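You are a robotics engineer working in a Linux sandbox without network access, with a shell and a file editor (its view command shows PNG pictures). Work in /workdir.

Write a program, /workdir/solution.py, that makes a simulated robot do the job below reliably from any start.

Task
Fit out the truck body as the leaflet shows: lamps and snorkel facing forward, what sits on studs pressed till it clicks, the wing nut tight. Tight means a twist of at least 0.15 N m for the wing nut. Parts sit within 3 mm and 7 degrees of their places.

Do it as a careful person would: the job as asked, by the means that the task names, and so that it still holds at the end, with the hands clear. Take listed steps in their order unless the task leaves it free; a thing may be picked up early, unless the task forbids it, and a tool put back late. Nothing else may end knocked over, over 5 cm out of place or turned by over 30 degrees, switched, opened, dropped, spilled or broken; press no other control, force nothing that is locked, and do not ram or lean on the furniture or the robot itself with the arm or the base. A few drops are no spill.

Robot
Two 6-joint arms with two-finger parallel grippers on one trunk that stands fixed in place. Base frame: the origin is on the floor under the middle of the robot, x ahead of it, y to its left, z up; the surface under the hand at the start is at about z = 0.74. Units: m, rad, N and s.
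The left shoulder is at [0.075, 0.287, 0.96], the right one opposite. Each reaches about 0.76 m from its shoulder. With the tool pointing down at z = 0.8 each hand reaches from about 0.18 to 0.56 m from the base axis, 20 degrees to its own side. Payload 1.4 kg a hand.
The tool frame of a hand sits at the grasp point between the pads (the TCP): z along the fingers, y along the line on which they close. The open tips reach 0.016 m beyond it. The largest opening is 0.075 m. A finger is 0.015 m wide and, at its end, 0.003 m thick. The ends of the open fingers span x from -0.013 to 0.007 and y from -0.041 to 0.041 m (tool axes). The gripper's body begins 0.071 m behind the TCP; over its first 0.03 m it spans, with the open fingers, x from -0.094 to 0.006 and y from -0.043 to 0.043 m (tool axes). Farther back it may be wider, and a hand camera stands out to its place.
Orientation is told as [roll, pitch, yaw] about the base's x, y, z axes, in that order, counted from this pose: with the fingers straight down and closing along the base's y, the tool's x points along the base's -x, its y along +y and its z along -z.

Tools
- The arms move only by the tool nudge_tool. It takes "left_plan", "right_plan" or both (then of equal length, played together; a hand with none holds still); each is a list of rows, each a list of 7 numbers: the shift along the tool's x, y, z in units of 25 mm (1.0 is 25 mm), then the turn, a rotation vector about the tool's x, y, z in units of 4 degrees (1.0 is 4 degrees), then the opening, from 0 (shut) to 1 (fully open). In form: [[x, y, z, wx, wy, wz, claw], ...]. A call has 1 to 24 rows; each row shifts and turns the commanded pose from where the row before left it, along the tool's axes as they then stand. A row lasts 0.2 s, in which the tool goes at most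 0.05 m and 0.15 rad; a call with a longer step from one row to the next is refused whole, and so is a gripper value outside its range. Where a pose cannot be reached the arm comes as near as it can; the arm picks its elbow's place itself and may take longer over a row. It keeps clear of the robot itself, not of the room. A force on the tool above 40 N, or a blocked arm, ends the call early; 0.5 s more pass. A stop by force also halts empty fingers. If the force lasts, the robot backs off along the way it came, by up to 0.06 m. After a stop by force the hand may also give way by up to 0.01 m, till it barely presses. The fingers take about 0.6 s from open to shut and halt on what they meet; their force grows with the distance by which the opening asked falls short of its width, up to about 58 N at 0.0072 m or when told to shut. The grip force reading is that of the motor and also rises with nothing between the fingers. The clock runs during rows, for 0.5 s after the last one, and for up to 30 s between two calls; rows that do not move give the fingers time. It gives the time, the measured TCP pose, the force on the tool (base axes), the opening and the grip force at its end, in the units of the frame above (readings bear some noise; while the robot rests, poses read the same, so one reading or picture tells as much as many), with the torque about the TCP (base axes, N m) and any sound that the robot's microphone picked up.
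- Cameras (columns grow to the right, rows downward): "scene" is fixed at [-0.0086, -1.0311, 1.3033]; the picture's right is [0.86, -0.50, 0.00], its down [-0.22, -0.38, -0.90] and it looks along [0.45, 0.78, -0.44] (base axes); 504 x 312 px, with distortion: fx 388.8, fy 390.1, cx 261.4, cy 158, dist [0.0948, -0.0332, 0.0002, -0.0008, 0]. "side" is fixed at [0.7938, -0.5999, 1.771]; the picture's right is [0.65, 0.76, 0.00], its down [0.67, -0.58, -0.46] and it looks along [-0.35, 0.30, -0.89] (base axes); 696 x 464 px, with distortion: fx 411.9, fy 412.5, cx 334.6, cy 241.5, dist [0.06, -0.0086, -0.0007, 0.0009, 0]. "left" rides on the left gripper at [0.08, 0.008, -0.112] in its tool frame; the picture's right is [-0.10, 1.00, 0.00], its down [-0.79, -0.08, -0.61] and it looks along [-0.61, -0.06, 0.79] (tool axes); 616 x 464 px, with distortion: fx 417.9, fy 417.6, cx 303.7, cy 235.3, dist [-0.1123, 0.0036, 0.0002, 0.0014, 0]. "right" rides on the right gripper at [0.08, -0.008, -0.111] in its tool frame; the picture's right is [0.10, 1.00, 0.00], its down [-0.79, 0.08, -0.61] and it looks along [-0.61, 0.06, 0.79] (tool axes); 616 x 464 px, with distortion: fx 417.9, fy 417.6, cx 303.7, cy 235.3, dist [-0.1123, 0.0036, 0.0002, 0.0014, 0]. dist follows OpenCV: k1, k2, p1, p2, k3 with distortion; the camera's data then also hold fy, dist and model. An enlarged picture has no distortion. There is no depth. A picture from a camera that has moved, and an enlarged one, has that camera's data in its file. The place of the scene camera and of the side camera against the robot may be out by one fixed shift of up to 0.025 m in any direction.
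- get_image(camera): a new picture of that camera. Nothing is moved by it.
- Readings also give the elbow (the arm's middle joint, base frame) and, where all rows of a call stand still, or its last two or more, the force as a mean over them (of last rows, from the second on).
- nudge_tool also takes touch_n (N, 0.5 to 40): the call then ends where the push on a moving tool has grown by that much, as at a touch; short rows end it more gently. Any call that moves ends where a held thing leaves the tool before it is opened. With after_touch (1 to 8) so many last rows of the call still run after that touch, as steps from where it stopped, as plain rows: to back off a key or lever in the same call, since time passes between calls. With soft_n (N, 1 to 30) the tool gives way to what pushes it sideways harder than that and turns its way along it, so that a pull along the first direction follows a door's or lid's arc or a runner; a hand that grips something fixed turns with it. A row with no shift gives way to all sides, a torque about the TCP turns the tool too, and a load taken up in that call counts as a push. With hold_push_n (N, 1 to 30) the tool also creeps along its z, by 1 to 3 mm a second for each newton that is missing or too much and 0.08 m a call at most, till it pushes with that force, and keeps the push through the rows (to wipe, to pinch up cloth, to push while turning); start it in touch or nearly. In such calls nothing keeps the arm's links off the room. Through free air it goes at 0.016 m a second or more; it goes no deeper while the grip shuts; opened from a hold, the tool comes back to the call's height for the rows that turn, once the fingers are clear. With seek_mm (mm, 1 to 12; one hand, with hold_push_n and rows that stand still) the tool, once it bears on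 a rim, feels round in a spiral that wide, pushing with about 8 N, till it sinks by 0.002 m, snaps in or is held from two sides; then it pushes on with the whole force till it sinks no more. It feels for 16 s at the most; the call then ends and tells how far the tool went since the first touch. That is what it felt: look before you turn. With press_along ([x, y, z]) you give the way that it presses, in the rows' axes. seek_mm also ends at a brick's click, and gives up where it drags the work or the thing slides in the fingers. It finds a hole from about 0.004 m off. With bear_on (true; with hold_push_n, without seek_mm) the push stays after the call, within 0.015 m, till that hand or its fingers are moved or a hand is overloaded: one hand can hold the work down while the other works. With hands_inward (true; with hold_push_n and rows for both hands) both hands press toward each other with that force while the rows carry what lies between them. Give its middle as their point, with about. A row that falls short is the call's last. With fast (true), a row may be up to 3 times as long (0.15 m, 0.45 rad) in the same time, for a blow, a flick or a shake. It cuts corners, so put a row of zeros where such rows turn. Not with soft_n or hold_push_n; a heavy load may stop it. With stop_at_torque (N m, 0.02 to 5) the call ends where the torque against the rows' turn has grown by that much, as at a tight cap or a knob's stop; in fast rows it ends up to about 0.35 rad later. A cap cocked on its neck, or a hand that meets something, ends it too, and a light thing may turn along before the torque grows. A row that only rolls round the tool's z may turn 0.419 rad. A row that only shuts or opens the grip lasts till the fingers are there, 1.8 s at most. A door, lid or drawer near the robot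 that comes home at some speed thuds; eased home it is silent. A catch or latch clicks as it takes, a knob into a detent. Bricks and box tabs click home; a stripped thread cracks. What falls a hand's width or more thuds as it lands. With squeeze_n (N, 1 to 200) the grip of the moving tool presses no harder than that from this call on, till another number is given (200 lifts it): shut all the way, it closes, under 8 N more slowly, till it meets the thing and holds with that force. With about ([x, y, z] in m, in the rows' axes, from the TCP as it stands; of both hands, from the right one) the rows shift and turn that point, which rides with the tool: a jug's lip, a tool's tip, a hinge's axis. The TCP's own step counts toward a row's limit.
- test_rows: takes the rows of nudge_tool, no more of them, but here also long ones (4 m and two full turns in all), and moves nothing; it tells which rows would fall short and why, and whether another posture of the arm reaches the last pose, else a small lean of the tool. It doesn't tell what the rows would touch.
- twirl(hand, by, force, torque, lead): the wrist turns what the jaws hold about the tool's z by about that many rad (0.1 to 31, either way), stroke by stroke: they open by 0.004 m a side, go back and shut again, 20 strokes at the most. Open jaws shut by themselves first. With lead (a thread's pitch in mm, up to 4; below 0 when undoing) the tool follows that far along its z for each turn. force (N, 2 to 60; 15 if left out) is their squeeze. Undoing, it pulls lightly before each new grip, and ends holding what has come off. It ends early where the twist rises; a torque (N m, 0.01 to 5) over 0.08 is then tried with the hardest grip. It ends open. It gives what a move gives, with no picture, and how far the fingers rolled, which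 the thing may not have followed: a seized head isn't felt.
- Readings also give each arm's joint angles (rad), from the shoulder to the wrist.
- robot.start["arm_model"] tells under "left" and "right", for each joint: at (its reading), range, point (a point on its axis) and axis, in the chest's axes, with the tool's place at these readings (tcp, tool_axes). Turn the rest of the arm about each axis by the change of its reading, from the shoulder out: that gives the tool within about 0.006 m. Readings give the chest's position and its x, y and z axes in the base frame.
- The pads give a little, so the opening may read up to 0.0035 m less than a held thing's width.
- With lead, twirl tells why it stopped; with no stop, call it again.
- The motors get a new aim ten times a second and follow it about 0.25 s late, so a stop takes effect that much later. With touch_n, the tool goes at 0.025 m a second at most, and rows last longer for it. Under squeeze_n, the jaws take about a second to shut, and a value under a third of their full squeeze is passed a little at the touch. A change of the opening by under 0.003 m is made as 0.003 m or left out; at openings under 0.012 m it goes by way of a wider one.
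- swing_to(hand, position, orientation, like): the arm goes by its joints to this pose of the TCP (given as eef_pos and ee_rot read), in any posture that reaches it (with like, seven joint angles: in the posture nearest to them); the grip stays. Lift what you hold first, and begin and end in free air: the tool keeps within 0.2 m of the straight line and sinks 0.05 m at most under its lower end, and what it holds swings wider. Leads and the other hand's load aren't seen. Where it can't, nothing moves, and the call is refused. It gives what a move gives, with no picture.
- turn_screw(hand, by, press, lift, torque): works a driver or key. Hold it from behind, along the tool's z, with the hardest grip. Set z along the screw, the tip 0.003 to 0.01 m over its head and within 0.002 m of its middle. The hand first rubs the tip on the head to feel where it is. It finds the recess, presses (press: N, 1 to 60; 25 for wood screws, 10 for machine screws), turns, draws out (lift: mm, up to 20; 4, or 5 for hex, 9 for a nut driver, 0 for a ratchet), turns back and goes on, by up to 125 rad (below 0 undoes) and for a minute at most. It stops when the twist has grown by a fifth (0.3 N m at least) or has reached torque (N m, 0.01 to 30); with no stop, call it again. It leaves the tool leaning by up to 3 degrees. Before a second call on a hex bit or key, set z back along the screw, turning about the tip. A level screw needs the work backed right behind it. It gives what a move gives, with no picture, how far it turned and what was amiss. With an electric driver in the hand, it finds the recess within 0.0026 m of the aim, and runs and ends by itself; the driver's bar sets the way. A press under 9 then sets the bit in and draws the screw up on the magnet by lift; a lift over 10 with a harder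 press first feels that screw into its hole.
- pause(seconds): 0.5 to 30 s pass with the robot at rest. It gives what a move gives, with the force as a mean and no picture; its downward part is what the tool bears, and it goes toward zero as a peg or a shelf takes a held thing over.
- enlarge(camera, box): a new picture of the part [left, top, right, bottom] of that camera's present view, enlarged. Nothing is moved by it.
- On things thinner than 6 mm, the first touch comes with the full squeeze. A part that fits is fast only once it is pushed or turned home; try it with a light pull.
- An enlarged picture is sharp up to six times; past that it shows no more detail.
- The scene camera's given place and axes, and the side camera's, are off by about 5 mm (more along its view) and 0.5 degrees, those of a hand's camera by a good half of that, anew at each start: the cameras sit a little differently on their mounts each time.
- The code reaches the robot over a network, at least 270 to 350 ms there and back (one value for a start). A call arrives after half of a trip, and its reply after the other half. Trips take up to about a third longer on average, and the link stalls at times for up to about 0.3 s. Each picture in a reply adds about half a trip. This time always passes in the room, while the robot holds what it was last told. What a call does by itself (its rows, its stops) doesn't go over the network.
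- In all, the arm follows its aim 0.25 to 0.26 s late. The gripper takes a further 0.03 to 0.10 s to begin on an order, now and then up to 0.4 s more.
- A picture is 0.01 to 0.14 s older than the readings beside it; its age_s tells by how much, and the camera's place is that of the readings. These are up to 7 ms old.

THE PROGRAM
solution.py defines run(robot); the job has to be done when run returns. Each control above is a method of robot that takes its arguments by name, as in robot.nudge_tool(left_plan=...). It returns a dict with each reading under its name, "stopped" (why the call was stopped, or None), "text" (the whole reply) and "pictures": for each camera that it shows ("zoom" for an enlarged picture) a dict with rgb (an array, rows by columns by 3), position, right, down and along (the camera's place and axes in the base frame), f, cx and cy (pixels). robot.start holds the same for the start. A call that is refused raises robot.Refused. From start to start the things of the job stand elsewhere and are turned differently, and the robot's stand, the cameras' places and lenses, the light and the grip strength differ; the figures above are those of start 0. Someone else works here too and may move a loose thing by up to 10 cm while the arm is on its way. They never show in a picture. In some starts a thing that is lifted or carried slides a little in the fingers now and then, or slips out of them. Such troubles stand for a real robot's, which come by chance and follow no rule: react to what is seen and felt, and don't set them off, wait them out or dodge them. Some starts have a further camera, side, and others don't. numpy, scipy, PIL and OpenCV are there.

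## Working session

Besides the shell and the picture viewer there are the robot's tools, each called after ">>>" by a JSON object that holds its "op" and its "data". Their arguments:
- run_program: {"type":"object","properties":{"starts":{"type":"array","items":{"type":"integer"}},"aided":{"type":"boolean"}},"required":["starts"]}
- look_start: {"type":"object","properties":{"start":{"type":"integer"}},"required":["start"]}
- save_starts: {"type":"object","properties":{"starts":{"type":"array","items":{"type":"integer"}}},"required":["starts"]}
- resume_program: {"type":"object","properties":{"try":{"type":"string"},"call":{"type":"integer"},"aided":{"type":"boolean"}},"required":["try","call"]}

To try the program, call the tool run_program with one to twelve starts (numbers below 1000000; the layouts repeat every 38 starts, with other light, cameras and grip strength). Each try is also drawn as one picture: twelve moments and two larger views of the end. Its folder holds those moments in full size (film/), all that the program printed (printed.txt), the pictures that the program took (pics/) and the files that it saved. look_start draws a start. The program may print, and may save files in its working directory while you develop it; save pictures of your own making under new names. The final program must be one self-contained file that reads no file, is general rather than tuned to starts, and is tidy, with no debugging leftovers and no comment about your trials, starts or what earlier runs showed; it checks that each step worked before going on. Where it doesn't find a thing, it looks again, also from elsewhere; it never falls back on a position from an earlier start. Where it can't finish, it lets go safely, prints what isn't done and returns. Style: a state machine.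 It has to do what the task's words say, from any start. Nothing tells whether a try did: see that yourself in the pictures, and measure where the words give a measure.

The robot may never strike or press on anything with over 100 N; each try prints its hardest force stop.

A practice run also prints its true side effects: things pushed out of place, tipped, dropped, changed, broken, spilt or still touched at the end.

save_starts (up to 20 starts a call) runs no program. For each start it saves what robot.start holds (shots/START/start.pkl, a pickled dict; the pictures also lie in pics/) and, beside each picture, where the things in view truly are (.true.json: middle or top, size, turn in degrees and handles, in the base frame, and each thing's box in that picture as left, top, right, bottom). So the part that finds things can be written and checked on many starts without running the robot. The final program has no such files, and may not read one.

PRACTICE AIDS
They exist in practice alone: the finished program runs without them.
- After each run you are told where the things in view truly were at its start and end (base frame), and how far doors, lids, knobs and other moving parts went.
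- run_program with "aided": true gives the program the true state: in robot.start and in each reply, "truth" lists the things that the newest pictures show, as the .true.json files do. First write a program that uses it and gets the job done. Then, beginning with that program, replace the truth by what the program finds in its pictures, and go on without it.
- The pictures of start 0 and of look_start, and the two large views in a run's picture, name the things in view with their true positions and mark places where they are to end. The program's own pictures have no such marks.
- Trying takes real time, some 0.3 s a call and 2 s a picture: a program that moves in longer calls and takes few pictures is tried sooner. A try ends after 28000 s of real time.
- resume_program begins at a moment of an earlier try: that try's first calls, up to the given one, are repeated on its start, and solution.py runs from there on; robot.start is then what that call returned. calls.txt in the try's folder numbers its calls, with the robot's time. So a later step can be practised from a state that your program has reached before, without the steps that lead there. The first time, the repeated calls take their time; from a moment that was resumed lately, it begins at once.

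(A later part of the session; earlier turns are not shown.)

```bash
cd /workdir && ls src && wc -l src/* && cat src/g_motion.py
```

```text
a_geometry.py
b_shapes.py
c_vision.py
d_arm.py
e_parts.py
f_world.py
g_motion.py
h_survey.py
i_plan.py
j_hands.py
k_job.py
   192 src/a_geometry.py
   213 src/b_shapes.py
   392 src/c_vision.py
   203 src/d_arm.py
   213 src/e_parts.py
   388 src/f_world.py
   278 src/g_motion.py
   325 src/h_survey.py
   334 src/i_plan.py
   380 src/j_hands.py
   222 src/k_job.py
  3140 total


# ---------------------------------------------------------------- moving the soft arms

LEVERS = np.array([0.45, 0.45, 0.4, 0.24, 0.17, 0.08])  # about how far each joint is from the fingertips
SCATTER = spread_of(0.55, 0.1)  # of what the tool makes of a command
SHY_BALLS = np.vstack([hand_balls(0.05)[:-len(PALM_BALLS):5] + (0, 0, 0, 0.008), PALM_BALLS[:-4] + (0, 0, 0, 0.022),
                       PALM_BALLS[-4:] + (0, 0, 0, 0.004)])
SUBSETS = np.array(list(itertools.product((0, 1), repeat=6)))[1:]


class Trouble(Exception):
    """A step did not go as planned."""


class Astray(Trouble):
    def __init__(self, thing):
        super().__init__(f'the {thing.name} is not where it was')
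        self.thing = thing


def yardstick(tool, points, weights=np.eye(3), tilt=0.012):
    """Rows that turn a small step of the tool into the weighted lengths by which it misses at some points."""
    rotation = tool[:3, :3]
    rows = [weights @ np.c_[rotation, -skew(point - tool[:3, 3]) @ rotation] / np.sqrt(len(points)) for point in points]
    return np.vstack(rows + [np.c_[np.zeros((3, 3)), tilt * rotation]])


def shyness(tools):
    """How much further than it insists the robot is from its own body, at some tool poses as read."""
    return clearance(placed(tools, SHY_BALLS), [STAND], 0)


def eased(rows):
    """Shares of a way that starts and ends gently, for a way that would take so many rows at an even pace."""
    count = 2 + int(1.3 * rows)
    return (1 - np.cos(np.pi * np.arange(1, count + 1) / count))[:, None] / 2


def wound(tool, point, angle):
    """A pose turned clockwise about the upright line through a point."""
    return poses(turns(2, -angle), point) @ shift(-point) @ tool


class Driver:
    """Carries out motions, keeping the world up to date."""

    def __init__(self, robot, world):
        self.robot, self.world, self.reply, self.clicks = robot, world, robot.start, 0
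        self.random = np.random.default_rng(0)

    def call(self, control, **arguments):
        try:
            self.reply = getattr(self.robot, control)(**arguments)
        except self.robot.Refused as refusal:
            raise Trouble(f'{control} was refused: {refusal}')
        self.world.note(self.reply)
        self.clicks += sum(line.count('snap') + line.count('click') for line in self.reply['text'].splitlines() if line.startswith('heard'))
        trace(self, control, arguments)  # dev
        return self.reply

    def picture(self, camera, around=None, radius=0.0):
        """A view from a camera, enlarged about a point if one is given; None if that point is not in its picture."""
        if around is None:
            view = camera.view(self.robot.get_image(camera=camera.name)['pictures'][camera.name])
        else:
            point = carry(inv(camera.pose), around)
            centre = camera.pixels(point)
            if point[2] < 0.03 or (centre < 0).any() or (centre > camera.size).any():
                return None
            half = camera.size / 2 * np.clip(2 * radius * camera.lens['f'] / point[2] / camera.size[1], 1 / 6, 1)
            centre = centre.clip(half, camera.size - half)
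            box = [float(value) for value in (*(centre - half), *(centre + half))]
            view = camera.view(self.robot.enlarge(camera=camera.name, box=box)['pictures']['zoom'])
        self.world.expose(view)
        return view

    def anchor(self, arm):
        """Gives the arm a known aim again. Only in free air."""
        if arm.adrift:
            arm.aim, arm.adrift = arm.q + arm.leads(arm.q, 0), False
            tool = forward(arm.hand, arm.aim)
            self.call('swing_to', hand=arm.hand, position=tool[:3, 3].tolist(), like=list(self.reply[arm.hand + '_joint angles']),
                      orientation=Rotation.from_matrix(tool[:3, :3] @ DOWN).as_euler('xyz').tolist())

    def play(self, arm, aims, **options):
        """Sends the joints' aims as rows, one for every 0.2 s. False if the arm was stopped on the way."""
        rows = []
        for aim in aims:
            whole = step_of(inv(forward(arm.hand, arm.aim)) @ forward(arm.hand, aim))
            between = forward(arm.hand, np.linspace(arm.aim, aim, 2 + int(max(norm(whole[:3]) / 0.04, norm(whole[3:]) / 0.12))))
            rows += [np.r_[step_of(inv(a) @ b) / np.repeat((0.025, 4 * DEG), 3), arm.opening / OPEN] for a, b in zip(between, between[1:])]
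            arm.aim = aim
        for first in range(0, len(rows), 24):
            if self.call('nudge_tool', **{arm.hand + '_plan': np.array(rows[first:first + 24]).tolist()}, **options)['stopped']:
                arm.aim, arm.adrift = arm.q, True
                return False
        return True

    def bear(self, arm, aims):
        if not self.play(arm, aims):
            raise Trouble(f'the {arm.hand} arm was stopped')

    def grip(self, arm, opening):
        if min(opening, OPEN) != arm.opening:
            arm.opening = min(opening, OPEN)
            self.play(arm, [arm.aim] * (2 + int(abs(opening - arm.width) / 0.025)))

    def move(self, arm, postures, free=True):
        """Goes through closely spaced postures, and ends with an aim at which the joints are at ease."""
        (aims, ways), end = arm.aims(postures), postures[-1]
        self.bear(arm, aims + [aims[-1], aims[-1], end + arm.leads(end, 0)])
        if free and gap(arm.read, forward(arm.hand, end))[0] > 0.012:
            log('  adrift', (end - arm.q) / MM)  # dev
            arm.adrift = True
        elif free:
            arm.learn(end, ways)

    def wind(self, arm, tool, point, angle, push=0.0, **options):
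        """Winds the tool on from a pose about a point, pushing down there. False if it is stopped."""
        postures = arm.posture(wound(tool, point, angle * eased(abs(angle) / 0.15)[:, 0]))[0]
        points, axes, _ = chain(arm.hand, postures)
        aims = np.array(arm.aims(postures)[0]) - push * np.cross(axes, point - points)[..., 2] / STIFFNESS
        return self.play(arm, [*aims, aims[-1]], **options)

    def follow(self, arm, postures, pace=0.025):
        """Goes through postures, halting at each."""
        path = [arm.q]
        for q in postures:
            step = q - path[-1]
            path += list(path[-1] + eased(np.abs(step * np.maximum(LEVERS, 0.2)).max() / pace) * step * (np.abs(step) > 0.002))
        self.move(arm, path[1:])

    def glide(self, arm, *tools, pace=0.012, free=True):
        """Takes the tool along straight lines through some poses."""
        path, at = [arm.q], arm.pose
        for tool in tools:
            step = np.r_[tool[:3, 3] - at[:3, 3], vector_of(tool[:3, :3] @ at[:3, :3].T)]
            postures, margins = arm.posture(displaced(at, eased(max(norm(step[:3]), 0.2 * norm(step[3:])) / pace) * step))
            if margins[-1] < -0.03 and free:
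                raise Trouble(f'the {arm.hand} arm cannot reach that far')
            postures = postures[:max(1, (margins > (-0.03 if free else min(slack(arm.q), 0) - 0.01)).sum())]
            postures = postures.clip(LOWEST, highest(postures))
            path += list(np.where(np.abs(postures - path[-1]).max(0) > 0.002, postures, path[-1]))
            at = tool
        self.move(arm, path[1:], free)

    def trim(self, arm, goal, rows):
        """One small step toward a tool pose, by only those joints that are worth their scatter."""
        wanted, steering = rows @ step_of(inv(arm.pose) @ goal), jacobian(arm.hand, arm.q)
        slopes = rows @ steering
        used, scatter = slopes * SUBSETS[:, None], np.linalg.solve(steering, np.sqrt(SCATTER))
        normal = np.swapaxes(used, 1, 2) @ used + np.diag((0.07 * norm(slopes, axis=0)) ** 2 + 1e-9)
        steps = np.linalg.solve(normal, (wanted @ used)[..., None])[..., 0]
        strays = 0.7 * ((used @ scatter) ** 2).sum((1, 2)) + 0.3 * ((used * norm(scatter, axis=1)) ** 2).sum((1, 2))
        step, before = steps[(((steps @ slopes.T - wanted) ** 2).sum(1) + 0.3 * strays).argmin()], arm.q
        self.move(arm, [arm.q + step])
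        log('    trim', norm(wanted) / MM, (step / MM).round(), ((arm.q - before) / MM).round())  # dev

    def settle(self, arm, goal, rows, within, tries=8):
        """Trims till the tool is near enough to a pose by a yardstick, and tells how near it is."""
        for attempt in range(tries + 1):
            miss = norm(rows @ step_of(inv(arm.pose) @ goal))
            if miss < within * (1 + attempt / tries) or attempt == tries:
                log('  settled', attempt, miss / MM)  # dev
                if miss > within + 5 * MM:
                    arm.adrift = True
                    raise Trouble(f'the {arm.hand} arm does not get where it should')
                return miss
            self.anchor(arm)
            self.trim(arm, goal, rows)

    def offsets(self, arm, force, point, torque=np.zeros(3)):
        """How far the joints' aims must lead for the tool to put a force and a torque on something at a point."""
        tool = arm.pose
        wrench = np.r_[force @ tool[:3, :3], (torque + np.cross(point - tool[:3, 3], force)) @ tool[:3, :3]]
        return jacobian(arm.hand, arm.q).T @ wrench / STIFFNESS

    # -------- ways through free air

    def bulk(self, arm):
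        """Balls in the tool's axes for the hand and for what it carries."""
        carried = [placed(inv(arm.pose) @ thing.pose, thing.solid.balls) for thing in self.world.things if thing.rides_on(arm)]
        return np.vstack([hand_balls(max(arm.width, arm.opening))] + carried)

    def other(self, arm):
        return next(one for one in self.world.arms.values() if one is not arm)

    def elbow_room(self, arm, postures, balls):
        """The clearance from the other arm in each of a stack of postures."""
        mine = np.concatenate([placed(arm.tool(postures), balls[::5]), link_balls(arm.hand, postures)], 1)
        theirs = self.other(arm).balls()[::-2]
        apart = cdist(mine[..., :3].reshape(-1, 3), theirs[:, :3]) - theirs[:, 3]
        return (apart.min(1).reshape(mine.shape[:2]) - mine[..., 3]).min(1) - 0.03

    def room(self, arm, postures, balls, obstacles, others=True):
        """The clearance of the tool's balls and of the arm's links in each of a stack of postures."""
        least = np.min([clearance(placed(arm.tool(postures), balls), obstacles), clearance(link_balls(arm.hand, postures), obstacles[:-1]),
                        shyness(forward(arm.hand, postures)) + 0.012], 0)
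        return np.minimum(least, self.elbow_room(arm, postures, balls)) if others else least

    def waypoints(self, arm, ends):
        """Postures over and behind two postures, between them, and high over the table."""
        tools, random = forward(arm.hand, ends), self.random
        escapes = np.vstack([shift(up * Z) @ tools @ shift(-back * Z) for up in (0, 0.025, 0.06, 0.11, 0.17) for back in (0, 0.03, 0.07) if up or back])
        tools = np.repeat(tools, 40, 0)
        inward = (SHOULDERS[arm.hand] - tools[:, :3, 3]) * (1, 1, 0)
        tools[:, :3, 3] += random.uniform(0.02, 0.28, (80, 1)) * Z + random.uniform(-0.15, 0.5, (80, 1)) * inward + random.normal(0, 0.02, (80, 3))
        mixed = ends[0] + random.uniform(0, 1, (60, 1)) * (ends[1] - ends[0]) + random.normal((0, -0.35, -0.1, 0, 0, 0), 0.3, (60, 6))
        high = [(end[0], *bends, *(end[4:] + share * ((np.pi / 2, 0) - end[4:])))
                for end in ends for share in (0, 0.7) for bends in ((-0.2, 1.9, 1.1), (0.2, 1.4, 1.1), (-0.4, 1.9, 0.6))]
        postures = np.vstack([backward(arm.hand, np.vstack([escapes, tools]))[0], mixed, high]).clip(LOWEST + 0.04)
        return postures.clip(None, highest(postures) - 0.04)

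    def perils(self, arm, postures, obstacles):
        """How bad a fall of the held thing would be in each of some postures: from high up, onto something, out of reach or off the table."""
        points = forward(arm.hand, postures.reshape(-1, 6))[:, :3, 3]
        below = clearance(np.c_[points[:, :2], np.tile((TABLE_Z + 0.06, 0), (len(points), 1))][:, None], obstacles, 0)
        nearest = from_shoulders(points).min(1)
        beyond = np.array([(nearest - 0.48) / 0.03, (0.23 - nearest) / 0.015, (0.26 - points[:, 0]) / 0.02, (0.06 - self.world.inland(points)) / 0.015])
        return ((points[:, 2] - TABLE_Z) / 0.1 + 2 * (below < 0.025) + beyond.clip(0, 6).sum(0)).reshape(postures.shape[:-1])

    def route(self, arm, goal, margin):
        """Postures that lead to a goal posture through free air, or None."""
        def cramped(postures):
            needed = np.minimum(tight, 0.7 * tight) - 0.001 + 6 * margin * cdist(postures * LEVERS, ends * LEVERS)
            return self.room(arm, postures, balls, obstacles) < needed.min(1).clip(None, margin)
        balls, obstacles, ends = self.bulk(arm), self.world.obstacles(arm), np.array([arm.q, goal])
        tight, nodes = self.room(arm, ends, balls, obstacles), self.waypoints(arm, ends)
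        nodes = np.vstack([ends, nodes[~cramped(nodes)]])
        spans = cdist(nodes * LEVERS, nodes * LEVERS)
        lengths, checked = spans + 0.06, set()
        if arm.held is not None:
            perils = self.perils(arm, 0.75 * nodes + 0.25 * nodes[:, None], obstacles)
            lengths = spans * (1 + perils + perils.T) / 5 + 0.06
        for _ in range(100):
            before = dijkstra(lengths, indices=0, return_predecessors=True)[1]
            if before[1] < 0:
                return None
            way = [1]
            while way[0]:
                way.insert(0, before[way[0]])
            fresh = [pair for pair in zip(way, way[1:]) if pair not in checked]
            if not fresh:
                return nodes[way[1:]]
            a, b = fresh[0]
            checked.add((a, b))
            postures = np.linspace(nodes[a], nodes[b], 8 + int(spans[a, b] / 0.012))
            for away in cdist(postures[cramped(postures)][::10] * LEVERS, nodes * LEVERS):  # legs that pass close by may be blocked too
                lengths += 0.1 * np.exp(-((away + away[:, None]) ** 2 - spans ** 2) / 0.25 ** 2) * np.outer(away > 0.04, away > 0.04)
                lengths[a, b] = lengths[b, a] = np.inf
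        return None

    def parking(self, arm):
        return np.array([np.sign(SHOULDERS[arm.hand][1]) * 0.9, -0.2, 1.6, 1.2, np.pi / 2, 0])

    def park(self, arm):
        if norm(arm.q - self.parking(arm)) > 0.2:
            self.travel(arm, self.parking(arm))

    def travel(self, arm, goal):
        """Takes an arm to a posture, with the other one out of its way, the slower the narrower the way is."""
        other = self.other(arm)
        way = self.route(arm, goal, 0.022) if self.elbow_room(arm, goal[None], self.bulk(arm))[0] > 0.035 else None
        if way is None and norm(other.q - self.parking(other)) > 0.2:
            with contextlib.suppress(Trouble):
                self.thread(other, self.parking(other))
        self.thread(arm, goal, way)
        if arm.adrift:
            self.thread(arm, goal)

    def thread(self, arm, goal, way=None):
        for margin, pace in ((0.022, 0.03 if arm.held is None else 0.022), (0.011, 0.015), (0.005, 0.01)):
            way = self.route(arm, goal, margin) if way is None else way
            if way is not None:
                self.anchor(arm)
                return self.follow(arm, way, pace)
        raise Trouble(f'no free way for the {arm.hand} arm')
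```

```bash
cd /workdir && cat src/j_hands.py src/k_job.py
```

```text
# ---------------------------------------------------------------- taking, leaving and fitting things

TOUCH = 3.0   # N, with which a thing is set down or slid about
PRESS = 24.0  # N, with which it is pressed home
TOW = 7.5     # N, with which the truck slides
HEAVIEST = 6  # N, more than any part weighs
TIGHT = 0.45  # N m, at which the wrist finds the nut tight, whatever its own friction takes
STROKES = 22  # more half turns than its thread is long
LONGEST_TOW = np.array([0.025, 0.025, 0, 0, 0, 0.12])  # how much further the hand may aim when the truck lags


class Handler:
    def __init__(self, surveyor):
        self.surveyor, self.driver, self.world, self.random = surveyor, surveyor.driver, surveyor.world, surveyor.random

    def go(self, arm, *tools):
        """Travels to the first of some tool poses that is within reach."""
        postures, margins = arm.posture(np.array(tools))
        good = np.flatnonzero((margins > 0.03) | (margins == margins.max()) & (margins > 0))
        if not len(good):
            raise Trouble(f'the {arm.hand} arm cannot reach there')
        self.driver.travel(arm, postures[good[0]])

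    def watch(self, arm, things, *zoom):
        return self.surveyor.look(self.world.cameras[arm.hand], things, *zoom)

    def sees(self, arm, thing, leeway):
        """Whether the hand's camera shows a thing where it should be, or within some leeway (mm, degrees). None if it is hidden."""
        things = [thing] + ([thing.parent] if isinstance(thing.parent, Thing) else [])
        seen = self.watch(arm, things, thing.middle, max(1.5 * thing.solid.radius, 0.03), thing).get(thing)
        if seen is False:
            self.world.doubt(thing, spread_about(thing.pose, thing.middle, *leeway))
            seen = self.watch(arm, things, thing.middle, 1.5 * thing.solid.radius + 0.02).get(thing)
        return seen

    def confirm(self, arm, thing, leeway=((3, 3, 0.5), (1, 1, 8))):
        if self.sees(arm, thing, leeway) is False:
            raise Astray(thing)

    def opening_for(self, thing, grasp):
        """As wide as the neighbours allow."""
        widers = np.array([6, 9, 13, 18, 24]) * MM
        rooms = clearance(sweeps(thing.pose @ grasp.tool, grasp.width + widers), self.world.obstacles(), TABLE_Z - MM, 0.01)
        return np.clip(grasp.width + widers[(rooms + 0.05 * widers).argmax()], 0.013, OPEN)

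    def take(self, arm, thing, grasp):
        """Shuts the fingers on a thing."""
        def goal(back):
            return thing.pose @ grasp.tool @ shift(-back * Z)
        log('TAKE', thing.name, arm.hand, grasp.pinch.point, grasp.pinch.axis, 'lean', lean(goal(0)) / DEG, 'q', arm.posture(goal(0))[0])  # dev
        opening = self.opening_for(thing, grasp)
        self.driver.grip(arm, min(opening, arm.opening))
        self.go(arm, goal(BACK_OFF))
        self.driver.grip(arm, opening)
        self.watch(arm, self.world.things)
        self.confirm(arm, thing)
        if thing.name == 'snorkel':
            self.surveyor.check_facing(self.world.cameras[arm.hand], thing)
        for back, within, pace in ((0.017, 1.5 * MM, 0.008), (0, 0.8 * MM, 0.005)):
            self.driver.glide(arm, goal(back), pace=pace)
            self.confirm(arm, thing)
            self.driver.settle(arm, goal(back), yardstick(arm.pose, [carry(arm.pose, 0.012 * Z)], tilt=0.02), within * (1 + (thing.name == 'truck')), 5)
        if grasp.pinch.skims:
            self.land(arm, carry(arm.pose, 0.016 * Z), (placed(arm.pose, hand_balls(arm.width)) @ (0, 0, 1, -1)).min() - thing.bottom)
        self.driver.grip(arm, 0)
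        log('  shut', arm.width / MM, 'of', grasp.width / MM, self.driver.reply[arm.hand + '_finger_force'], step_of(inv(goal(0)) @ arm.pose) * UNITS)  # dev
        if not (arm.width > 1.5 * MM if grasp.rough else -min(4.5 * MM, 0.7 * grasp.width) < arm.width - grasp.width < 3 * MM):
            self.world.doubt(thing, lying_spread(thing.solid, thing.pose, 5, 10))
            raise Trouble(f'the fingers missed the {thing.name}')
        arm.hold = arm.width

    def lift(self, arm, thing, grasp, height):
        """Lifts what the fingers have shut on, and sees how it lies in them."""
        start, base = arm.pose, thing.parent
        self.world.hand_over(thing, arm)
        arm.held = thing
        if not grasp.rough:
            about = adjoint(inv(thing.local) @ shift(carry(thing.local, np.multiply(grasp.pinch.point, MM))))
            self.world.doubt(thing, about @ spread_of((0.5, 3, 0.5), (3, 2, 3)) @ about.T)
            self.world.fuse(arm, thing, inv(grasp.tool), inv(about @ spread_of((100, 0.4, 100), (4, 90, 4)) @ about.T))
        self.driver.glide(arm, shift(height * Z) @ start, free=False)
        if arm.force[2] < -HEAVIEST:
            self.driver.glide(arm, start, free=False)
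            self.release(arm, base)
            raise Trouble(f'the {thing.name} does not come off')
        if not grasp.rough:
            self.check_hold(arm)
        log('  in hand', step_of(thing.local @ grasp.tool) * UNITS, np.sqrt(np.diag(self.world.spread_between(arm, thing))) * UNITS)  # dev

    def check_hold(self, arm):
        if arm.emptied or self.sees(arm, arm.held, (3, 8)) is False:
            raise Trouble(f'the {arm.held.name} is not in the fingers as it should be')

    def release(self, arm, parent):
        thing, arm.held = arm.held, None
        self.world.hand_over(thing, parent)
        self.world.doubt(thing, spread_of(1.2, 1.5))
        self.back_off(arm)

    def back_off(self, arm):
        self.driver.grip(arm, max(arm.width + 8 * MM, 0.013))
        self.driver.glide(arm, arm.pose @ shift(-BACK_OFF * Z), free=False)

    def tow(self, arm, truck, goal):
        """Slides the truck to a pose by the wall that the fingers have shut on."""
        hold, lead = inv(truck.pose) @ arm.pose, np.zeros(6)
        way = unit(goal[:3, 3] - truck.pose[:3, 3])
        for place in list(slide(truck.pose, goal, 0.015)) + [goal] * 2:
            q, before = arm.posture(displaced(place, lead) @ hold)[0], arm.pose
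            aim = q + arm.leads(q, np.sign(q - arm.q)) + self.driver.offsets(arm, TOW * way, truck.pose[:3, 3])
            self.driver.bear(arm, np.linspace(arm.aim, aim, 6)[1:])
            turn = heading_of(arm.pose @ inv(before))
            truck.local = shift((arm.pose - before)[:3, 3] * (1, 1, 0) + before[:3, 3]) @ pose(rot_z(turn)) @ shift(-before[:3, 3]) @ truck.local
            self.world.doubt(truck, spread_about(truck.pose, arm.pose[:3, 3], (2, 2, 0.2), (0.2, 0.2, 1.5)))
            if arm.emptied:
                raise Trouble('the truck has slipped out of the fingers')
            self.watch(arm, [truck])
            miss = np.r_[(place - truck.pose)[:2, 3], 0, 0, 0, heading_of(place @ inv(truck.pose))]
            lead = (lead + 0.5 * miss).clip(-LONGEST_TOW, LONGEST_TOW)
            log('  tow', miss * UNITS, lead * UNITS, arm.force, truly(truck))  # dev
        self.ease(arm)
        self.back_off(arm)
        self.world.lay(truck, self.world.cameras[arm.hand])
        self.confirm(arm, truck)

    def bearings(self, arm, point):
        """How a point on the hand moves for a turn of the shoulder that lowers it, of the trunk, and of the wrist as it slides on."""
        points, axes, _ = chain(arm.hand, arm.q)
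        ways = np.cross(axes, point - points)
        wrist = np.sign(ways[3, 2])
        return ways[1], ways[0], wrist * (ways[3] - ways[1] * ways[3, 2] / ways[1, 2]), wrist

    def land(self, arm, point, drop, force=TOUCH):
        """Lowers a point on the hand by the shoulder till it bears on something."""
        shoulder = np.eye(6)[1]
        start = arm.q + arm.leads(arm.q, shoulder)
        touch = start - shoulder * max(drop, 0) / self.bearings(arm, point)[0][2]
        push = self.driver.offsets(arm, -force * Z, point)
        self.driver.bear(arm, [start, touch] + [touch + share * push for share in (0.25, 0.5, 0.75, 1, 1)])

    def ease(self, arm):
        """Takes all force off what the hand touches."""
        rest = arm.q + arm.leads(arm.q, 0)
        self.driver.play(arm, np.linspace(arm.aim, rest, 3 + int(np.abs(rest - arm.aim).max() / 0.05))[1:])

    def put_down(self, arm, place, rough, insist=False):
        """Leaves the held thing at a pose on the table. False, and still holding it, if it does not get down there."""
        thing = arm.held

        def goal(height):
            return shift(height * Z) @ place @ inv(thing.local)
        log('PUT', thing.name, place[:3, 3], 'lean', lean(goal(0)) / DEG)  # dev
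        self.go(arm, goal(0.04), goal(0.02))
        self.watch(arm, [one for one in self.world.things if one is not thing])
        if not rough:
            self.sees(arm, thing, (4, 12))
        if arm.emptied:
            raise Trouble(f'the {thing.name} has slipped out of the fingers')
        self.driver.glide(arm, goal(0.005), pace=0.007)
        self.driver.settle(arm, goal(0.005), yardstick(arm.pose, [thing.middle], 0.3 * np.eye(3), 0.05), 1.2 * MM, 3)
        floor = carry(place, thing.solid.corners)[:, 2].min()
        self.land(arm, carry(arm.pose, 0.01 * Z), thing.bottom - floor, 2)
        log('  landed', (carry(thing.pose, thing.solid.corners)[:, 2].min() - TABLE_Z) / MM, step_of(inv(place) @ thing.pose) * UNITS)  # dev
        self.ease(arm)
        if not (rough or insist) and thing.bottom > floor + 6 * MM:
            return False
        self.release(arm, None)
        self.world.lay(thing, self.world.cameras[arm.hand], floor)
        self.confirm(arm, thing, ((6, 6, 0.3), (1, 1, 20)))
        return True

    def retreat(self, arm):
        """Gets a hand out into free air. What has slipped from it is lost."""
        if arm.held is not None and arm.emptied:
            self.world.lose(arm.held)
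            arm.held = None
        if self.driver.room(arm, arm.q[None], self.driver.bulk(arm), self.world.obstacles(arm), False)[0] < 0.01:
            self.ease(arm)
            if arm.held is None and arm.opening == 0:
                self.driver.grip(arm, max(arm.width + 8 * MM, 0.013))
            ways = [shift(0.025 * Z) @ arm.pose, arm.pose @ shift(-0.03 * Z)]
            self.driver.glide(arm, ways[arm.held is None], free=False)

    # -------- on the truck

    def study(self, arm):
        """Looks closely at the held thing and at what is on the truck."""
        thing, truck = arm.held, self.world.named('truck')[0]
        things = [one for one in self.world.things if one is thing or one.rides_on(truck)]
        middle = carry(thing.pose, thing.solid.middle * (1, 1, 0.3))
        if self.watch(arm, things, middle, max(1.4 * thing.solid.radius, 0.05)).get(thing) is False:
            self.check_hold(arm)

    def approach(self, arm, base, seat):
        """Brings the held thing over its seat, and makes sure of it and of the truck."""
        thing, truck = arm.held, self.world.named('truck')[0]
        self.world.doubt(truck, lying_spread(truck.solid, truck.pose, 0.4, 0.1, 0))
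        for _ in range(2):
            tool = base.pose @ shift(thing.kind.entry * MM * Z) @ seat @ inv(thing.local)
            self.go(arm, *[shift(height * Z) @ tool for height in (0.04, 0.03, 0.02, 0.012)])
            self.world.doubt(thing, spread_of(0.3, 0.5))
            seen = self.watch(arm, self.world.things)
            if any(seen[one] for one in seen if one.rides_on(truck)) or not self.surveyor.has_shifted(truck, seen.get(truck) is False):
                break
        self.check_hold(arm)

    def hover(self, arm, base, seat, short, above=3.5 * MM):
        """Brings the held thing to where the shoulder alone will lower it onto its studs, or some way short of them."""
        thing = arm.held
        for attempt in range(4):
            down, _, onward, _ = self.bearings(arm, thing.foot)
            way = down / down[2]
            goal = shift(above * way - short * unit(onward)) @ base.pose @ shift(thing.kind.entry * MM * Z) @ seat @ inv(thing.local)
            rows = yardstick(arm.pose, thing.kind.feet(thing.pose), np.eye(3) - np.outer(way, Z) + 0.2 * np.outer(Z, Z), 0.025)
            miss = norm(rows @ step_of(inv(arm.pose) @ goal))
            log('  hover', miss / MM, step_of(inv(base.pose @ seat) @ thing.pose) * UNITS, np.sqrt(np.diag(self.world.spread_between(base, thing))) * UNITS)  # dev
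            if attempt and miss < (0.6 + 0.3 * attempt) * MM:
                return
            if gap(arm.pose, goal)[0] > 6 * MM and attempt < 2:
                self.driver.glide(arm, goal, pace=0.007)
            else:
                self.driver.settle(arm, goal, rows, 0.6 * MM, 5)
            self.study(arm)

    def feel(self, arm, centre, reach):
        """Sweeps the held thing from side to side on top of its studs, creeping on. True once it has dropped onto them or is held by them."""
        point = first = arm.held.foot
        drag, urge, swing, caught = 0.35 * TOUCH, 0.014, reach + 1.5 * MM, 0
        for side in SIDES * 6:
            _, sideways, onward, wrist = self.bearings(arm, point)
            across, q = side * unit(sideways), arm.q.copy()
            q[0] += side * ((centre - point) @ across + swing) / norm(sideways)
            q[3] += wrist * urge
            lead = self.driver.offsets(arm, drag * across, point).clip((-1, -1, -1, -1, -0.015, -0.01), (1, 1, 1, 1, 0.015, 0.01))
            aim = q + arm.leads(q, np.array([side, 1, 0, 0, 0, 0])) + lead + self.driver.offsets(arm, -TOUCH * Z, point)
            self.driver.bear(arm, [arm.aim + share * (aim - arm.aim) for share in (0.6, 0.75, 0.9, 1)])
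            before, point = point, arm.held.foot
            log('   feel', (point - centre) @ unit(sideways) / MM, (point - centre) @ unit(onward) / MM, 'drag', drag, 'urge', urge / MM, 'sunk', (first - point)[2] / MM)  # dev
            caught = (caught + 1) * (drag > 0.65 * TOUCH and (point - before) @ across < 5 * MM)
            if first[2] - point[2] > 2.8 * MM or caught == 3:
                return True
            if (point - centre) @ unit(onward) > reach or abs((point - centre) @ across) > swing + 4 * MM:
                break
            drag = np.clip(drag + 0.1 * (swing - (point - centre) @ across) / MM, 0, 0.8 * TOUCH)
            urge = np.clip(urge + 0.8 * (0.8 * MM - (point - before) @ unit(onward)) / norm(onward), -0.02, 0.06)
        return False

    def press(self, arm, point):
        """Pushes straight down on a point, harder and harder till there is a click, and eases off again."""
        rest, each = arm.q + arm.leads(arm.q, np.eye(6)[1]), self.driver.offsets(arm, -Z, point)
        forces = np.linspace(0, 1.35 * PRESS, 60)
        leads = norm(forward(arm.hand, rest + forces[:, None] * each)[:, :3, 3] - arm.read[:3, 3], axis=1)
        most, clicks = np.interp(LONGEST_LEAD, leads, forces), self.driver.clicks
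        for forces in ((0.25, 0.5, 0.7, 0.85, 1, 1), (1.1, 1.2, 1.35, 1.35)):
            going = self.driver.play(arm, [rest + min(share * PRESS, most) * each for share in forces])
< truncated lines 258-310 >
..., thing.name, arm.hand, 'lean', lean(goal(0)) / DEG)  # dev
        self.driver.grip(arm, 0)
        self.go(arm, goal(0.03), goal(0.02))
        self.watch(arm, self.world.things)
        self.driver.glide(arm, goal(0.005), pace=0.006)
        self.sees(arm, thing, (1, 2))
        tip = carry(arm.pose, 0.016 * Z)
        self.driver.settle(arm, goal(0.004), yardstick(arm.pose, [tip], np.diag((1, 1, 0.2))), 1.0 * MM, 5)
        self.land(arm, carry(arm.pose, 0.016 * Z), (arm.pose - goal(0))[2, 3] + 1.5 * MM)
        self.press(arm, carry(arm.pose, 0.016 * Z))
        self.world.doubt(thing, spread_of(1, 1))
        self.driver.glide(arm, shift(0.025 * Z) @ arm.pose, free=False)

    def stroke(self, arm, tool, post, angle, push):
        """Turns the nut by an angle, in two halves. False if it resists."""
        for done in (0, angle / 2):
            if arm.moment[2] > 0.8 * TIGHT or not self.driver.wind(arm, wound(tool, post, done), post, angle / 2, push, stop_at_torque=0.85 * TIGHT):
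                return False
        return arm.moment[2] < 0.8 * TIGHT

    def tighten(self, arm, post):
        """Twists the nut on bit by bit. True once the wrist feels it stand firm."""
        for _ in range(5):
            self.driver.wind(arm, arm.pose, post, 3 * DEG)
            log('   tighten', 'M', arm.moment, 'F', arm.force, 'w', arm.width / MM)  # dev
            if arm.moment[2] > TIGHT:
                return arm.width > 3 * MM
        return False

    def spot(self, arm, nut, height):
        """Sees how the nut is turned after a stroke: mostly it is in line with the fingers."""
        truck, seat = nut.parent, seats_of(JOB[-1])[0]
        for turn in heading_of(inv(truck.pose) @ arm.pose) + np.radians((105, 135, 165, 195, 225, 255)):
            self.world.put(nut, truck, pose(rot_z(turn), np.r_[seat[:2, 3], height]), spread_of((0.4, 0.4, 0.8), (1, 1, 12)))
            if self.sees(arm, nut, (1, 15)) is not False:
                return
        raise Astray(nut)

    def screw(self, arm, nut, start, angle):
        """Strokes the nut on by its hub, each time from the same pose on the truck. The shutting fingers line its wings up."""
        truck, seat = nut.parent, seats_of(JOB[-1])[0]

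        def tool():
            return shift(max(nut.misfit(truck.pose @ seat)[1] - 3 * MM, 0) * Z) @ truck.pose @ start
        self.driver.grip(arm, (WINGS.width + 7) * MM)
        self.go(arm, *[shift(height * Z) @ tool() for height in (0.045, 0.03, 0.022)])
        self.watch(arm, self.world.things)
        self.driver.glide(arm, shift(0.018 * Z) @ tool(), pace=0.008)
        self.confirm(arm, nut)
        self.driver.glide(arm, tool(), pace=0.005)
        for count in range(STROKES):
            self.sees(arm, nut, (2, 15))
            self.driver.settle(arm, tool(), yardstick(arm.pose, [carry(arm.pose, 0.012 * Z)], np.diag((1, 1, 0.9)), 0.008), 1.3 * MM, 3)
            post = carry(truck.pose, seat[:3, 3])
            self.driver.grip(arm, 0)
            width = arm.width  # dev
            free = self.stroke(arm, tool(), post, angle, TOUCH / (1 + count))
            log('  stroke', count, free, 'M', arm.moment, 'F', arm.force, 'w', width / MM, arm.width / MM, 'turned', (heading_of(start) - heading_of(inv(truck.pose) @ arm.pose)) / DEG % 360)  # dev
            tight = not free and self.tighten(arm, post)
            self.ease(arm)
            self.driver.grip(arm, (WINGS.width + 7) * MM)
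            self.spot(arm, nut, max(nut.local[2, 3] - 0.5 * MM, seat[2, 3]))
            log('    nut', np.array(nut.misfit(truck.pose @ seat)) / (MM, MM, DEG), (heading_of(nut.local) - heading_of(inv(truck.pose) @ arm.pose)) / DEG % 180 - 90)  # dev
            arm.adrift = True
            self.driver.anchor(arm)
            if tight and nut.misfit(truck.pose @ seat)[1] < 3 * MM:
                keep(_LOG['job'], 'tight')  # dev
                return self.driver.glide(arm, shift(0.03 * Z) @ arm.pose, free=False)
            back = (heading_of(start) - heading_of(inv(truck.pose) @ arm.pose) + 1) % (2 * np.pi) - 1
            self.driver.wind(arm, wound(tool(), post, back), post, -back)
        raise Trouble('the nut did not get tight')


# ---------------------------------------------------------------- the job, as a state machine: each state returns the next

PATIENCE = 8  # troubles after which a step is given up


class Job:
    def __init__(self, robot, world):
        self.world, self.driver = world, Driver(robot, world)
        self.surveyor, self.planner = Surveyor(self.driver), Planner(world)
        self.hands = Handler(self.surveyor)
        self.steps, self.fitted, self.failures = list(JOB), {}, collections.Counter()
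        self.step = self.move = self.aim = self.berth = None
        self.heard = np.inf  # the clicks that there had been when the present part came to its base
        self.chores, self.trail = [], []  # things to be put aside, and where the truck has been

    def run(self, state):
        while state is not None:
            try:
                state = state()
            except Trouble as trouble:
                log('TROUBLE', state.__name__, trouble)  # dev
                state = self.note(trouble)

    def note(self, trouble):
        """Keeps in mind what went wrong, so that the next try differs."""
        if isinstance(trouble, Astray):
            self.world.lose(trouble.thing)
        elif self.aim is not None:
            self.planner.shunned.append((self.move.arm, self.aim @ self.move.grasp.tool))
        self.failures[self.step] += 0.5 if isinstance(trouble, Astray) else 1
        self.aim = None
        return self.recover if self.failures[self.step] < 2 * PATIENCE else self.finish

    @property
    def truck(self):
        if not self.world.named('truck'):
            raise Trouble('the truck was not found')
        return self.world.named('truck')[0]

    @property
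    def clicked(self):
        return self.driver.clicks > self.heard

    def due(self, step):
        below = {'nut': 'tyre'}.get(step.name, step.base)
        ready = below == 'truck' or any(done.name == below for done in self.fitted)
        return ready and step not in self.fitted and self.failures[step] < PATIENCE

    def survey(self):
        self.surveyor.survey()
        for thing in self.world.things:
            thing.home = thing.pose
        return self.choose

    def choose(self):
        keep(self)  # dev
        left = [step for step in self.steps if self.due(step)]
        if not left:
            return self.tidy
        self.step = 'berth'
        if self.berth is None and self.failures[self.step] < PATIENCE:
            ahead = [step for step in self.steps[self.steps.index(left[0]):] if step not in self.fitted]
            self.berth, self.chores = self.planner.berth(self.truck, ahead, 1 + self.failures[left[0]] / 2)
            log('BERTH', self.truck.pose[:2, 3], self.berth[:2, 3], [thing.name for thing in self.chores])  # dev
        if self.berth is not None and (self.chores or apart(self.truck.pose, self.berth, 0.02, 6 * DEG)):
            return self.clear
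        self.step, self.planner.reserved = left[0], []
        things = [thing for thing in self.world.named(self.step.name) if thing not in self.fitted.values()]
        if not things or not self.world.named(self.step.base):
            raise Trouble(f'no {self.step.name} was found')
        if self.step.name == 'nut' and on_post(things[0], self.truck):
            return self.screw
        self.move = self.planner.bring(things, seats_of(self.step), self.world.named(self.step.base)[0])
        return self.fetch

    def clear(self):
        """Takes the next thing out of the truck's way, or else goes on to tow it."""
        self.planner.reserved = self.planner.lane(self.truck, self.berth)
        if not self.chores:
            return self.tow
        thing = self.chores.pop(0)
        self.planner.stubborn[thing] += 1
        self.move = self.planner.aside(thing, self.berth)
        return self.fetch

    def tow(self):
        self.move = move = self.planner.tow(self.truck, self.berth)
        self.aim, self.berth = move.thing.pose, None
        self.trail += [move.thing.pose] * (self.step != 'tidy')
        self.driver.park(self.driver.other(move.arm))
        self.hands.take(move.arm, move.thing, move.grasp)
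        self.hands.tow(move.arm, move.thing, move.place)
        return self.choose

    def fetch(self):
        move = self.move
        rise = 0.02 + (move.thing.parent is not None) * move.thing.kind.entry * MM
        self.world.relabel(move.thing, move.twin)
        self.aim = move.thing.pose
        self.hands.take(move.arm, move.thing, move.grasp)
        move.origin = move.thing.pose if move.thing.parent is None else None
        self.hands.lift(move.arm, move.thing, move.grasp, rise)
        return self.put_down if move.base is None else self.fit

    def put_down(self):
        self.aim = self.move.place
        if not self.hands.put_down(self.move.arm, self.move.place, self.move.grasp.rough):
            self.planner.refused.append((self.move.thing.solid, self.move.place))
            raise Trouble(f'something is in the way of the {self.move.thing.name}')
        self.planner.stubborn[self.move.thing] = 0
        return self.choose

    def fit(self):
        """Sets the held part on its studs and presses it, or lowers it into its holder, and lets go."""
        arm, thing, base, seat = self.move.arm, self.move.thing, self.move.base, self.move.place
        log('FIT', thing.name, arm.hand, 'lean', lean(base.pose @ seat @ inv(thing.local)) / DEG, 'q', arm.posture(base.pose @ seat @ inv(thing.local))[0])  # dev
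        self.aim = base.pose @ seat
        self.hands.approach(arm, base, seat)
        self.heard = self.driver.clicks
        for attempt in range(7):
            done = self.hands.enter(arm, base, seat, attempt)
            if done and not self.clicked and thing.name not in ('rack', 'nut'):
                done = self.hands.sink(arm, base, seat) if thing.kind.crown is None else self.hands.press(arm, thing.foot) or self.hands.seated(arm, base, seat)
            if done or self.clicked:
                log('ENTERED', thing.name, attempt)  # dev
                return self.leave
            self.hands.withdraw(arm, base, seat)
        raise Trouble(f'the {thing.name} did not go into its place')

    def leave(self):
        if self.move.arm.held is not None:
            self.hands.ease(self.move.arm)
            self.hands.release(self.move.arm, self.move.base)
        return self.check

    def check(self):
        """Sees that a part sits in its place, and presses it with the fingertips if it has not clicked yet."""
        arm, thing, base, seat = self.move.arm, self.move.thing, self.move.base, self.move.place
        self.aim = None
        for _ in range(4):
            seen = self.hands.sees(arm, thing, (2, 4))
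            if seen is False and self.surveyor.has_shifted(self.truck, False):
                seen = self.hands.sees(arm, thing, (2, 4))
            beside, above, tilt = thing.misfit(base.pose @ seat)
            log('LEFT', thing.name, seen, self.clicked, step_of(inv(seat) @ thing.local) * UNITS, truly(thing))  # dev
            if not self.clicked and seen is False:
                raise Astray(thing)
            if thing.name == 'nut' and on_post(thing, base):
                return self.screw
            if not self.clicked and (beside > 4 * MM or tilt > 12 * DEG or (thing.kind.crown is None and above > 4 * MM)):
                raise Trouble(f'the {thing.name} does not sit in its place')
            if self.clicked or thing.kind.crown is None:
                self.world.fuse(base, thing, seat, inv(spread_of(0.6, (0.5, 0.5, 0.5 if thing.kind.folds < 3 else 90))))
                self.fitted[self.step], self.heard, self.berth = thing, np.inf, None if thing.name == 'tyre' else self.berth
                return self.choose
            arm, tool = self.planner.poke(thing)
            self.hands.poke(arm, thing, tool)
            self.planner.shunned.append((arm, thing.pose @ tool))
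        raise Trouble(f'the {thing.name} did not click')

    def screw(self):
        """Turns the nut that sits on its post till it is tight."""
        nut, truck = self.world.named('nut')[0], self.truck
        cost, arm, tool, angle = self.planner.strokes(truck.pose @ seats_of(self.step)[0], self.world.obstacles(nut))
        log('SCREW', cost, arm.hand, 'lean', lean(tool) / DEG, 'stroke', angle / DEG)  # dev
        keep(self, 'nut')  # dev
        if not np.isfinite(cost):
            raise Trouble('no hand can turn the nut')
        self.planner.shunned.append((arm, tool))
        self.hands.screw(arm, nut, inv(truck.pose) @ tool, angle)
        self.fitted[self.step] = nut
        return self.choose

    def recover(self):
        if self.clicked and self.move.arm.held is not None:
            return self.leave
        for arm in self.world.arms.values():
            self.hands.retreat(arm)
            if arm.held is not None:
                self.hands.put_down(arm, self.planner.way_out(self.move), self.move.grasp.rough, True)
        if self.clicked:
            return self.check
        self.heard, self.berth = np.inf, None
        return self.search

    def search(self):
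        if self.surveyor.missing():
            self.surveyor.search()
        return self.choose

    def tidy(self):
        """Brings the truck, and then the pallet, back to where they stood."""
        self.step, truck = 'tidy', self.truck
        if apart(truck.pose, truck.home, 0.038, 20 * DEG):
            berths = sorted((shift(way * 0.015 * X) @ truck.home for way in (-1, 0, 1)), key=lambda berth: abs(berth[0, 3] - 0.52))
            self.trail = [berth for berth in self.trail if apart(berth, truck.pose, 0.03, 10 * DEG) and apart(berth, truck.home, 0.03, 10 * DEG)]
            self.berth = min(berths + self.trail, key=lambda berth: len(self.planner.in_lane(truck, berth)))
            self.chores = self.planner.in_lane(truck, self.berth)
            return self.clear
        self.planner.reserved = []
        for pallet in self.world.named('pallet'):
            if all(apart(pallet.pose, home, 0.04, 26 * DEG) for home in pallet.home @ pallet.kind.twins):
                self.move = self.planner.homeward(pallet)
                return self.fetch
        return self.finish

    def finish(self):
        """Lets go, takes the hands clear and tells what is not done."""
        for arm in self.world.arms.values():
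            with contextlib.suppress(Trouble):
                if arm.held is not None:
                    self.hands.release(arm, None)
                self.driver.park(arm)
        undone = [step.name for step in self.steps if step not in self.fitted]
        print('Not fitted: ' + ', '.join(undone) if undone else 'Everything is fitted.')


def run(robot):
    job = Job(robot, World(robot.start))
    job.run(job.survey)
```

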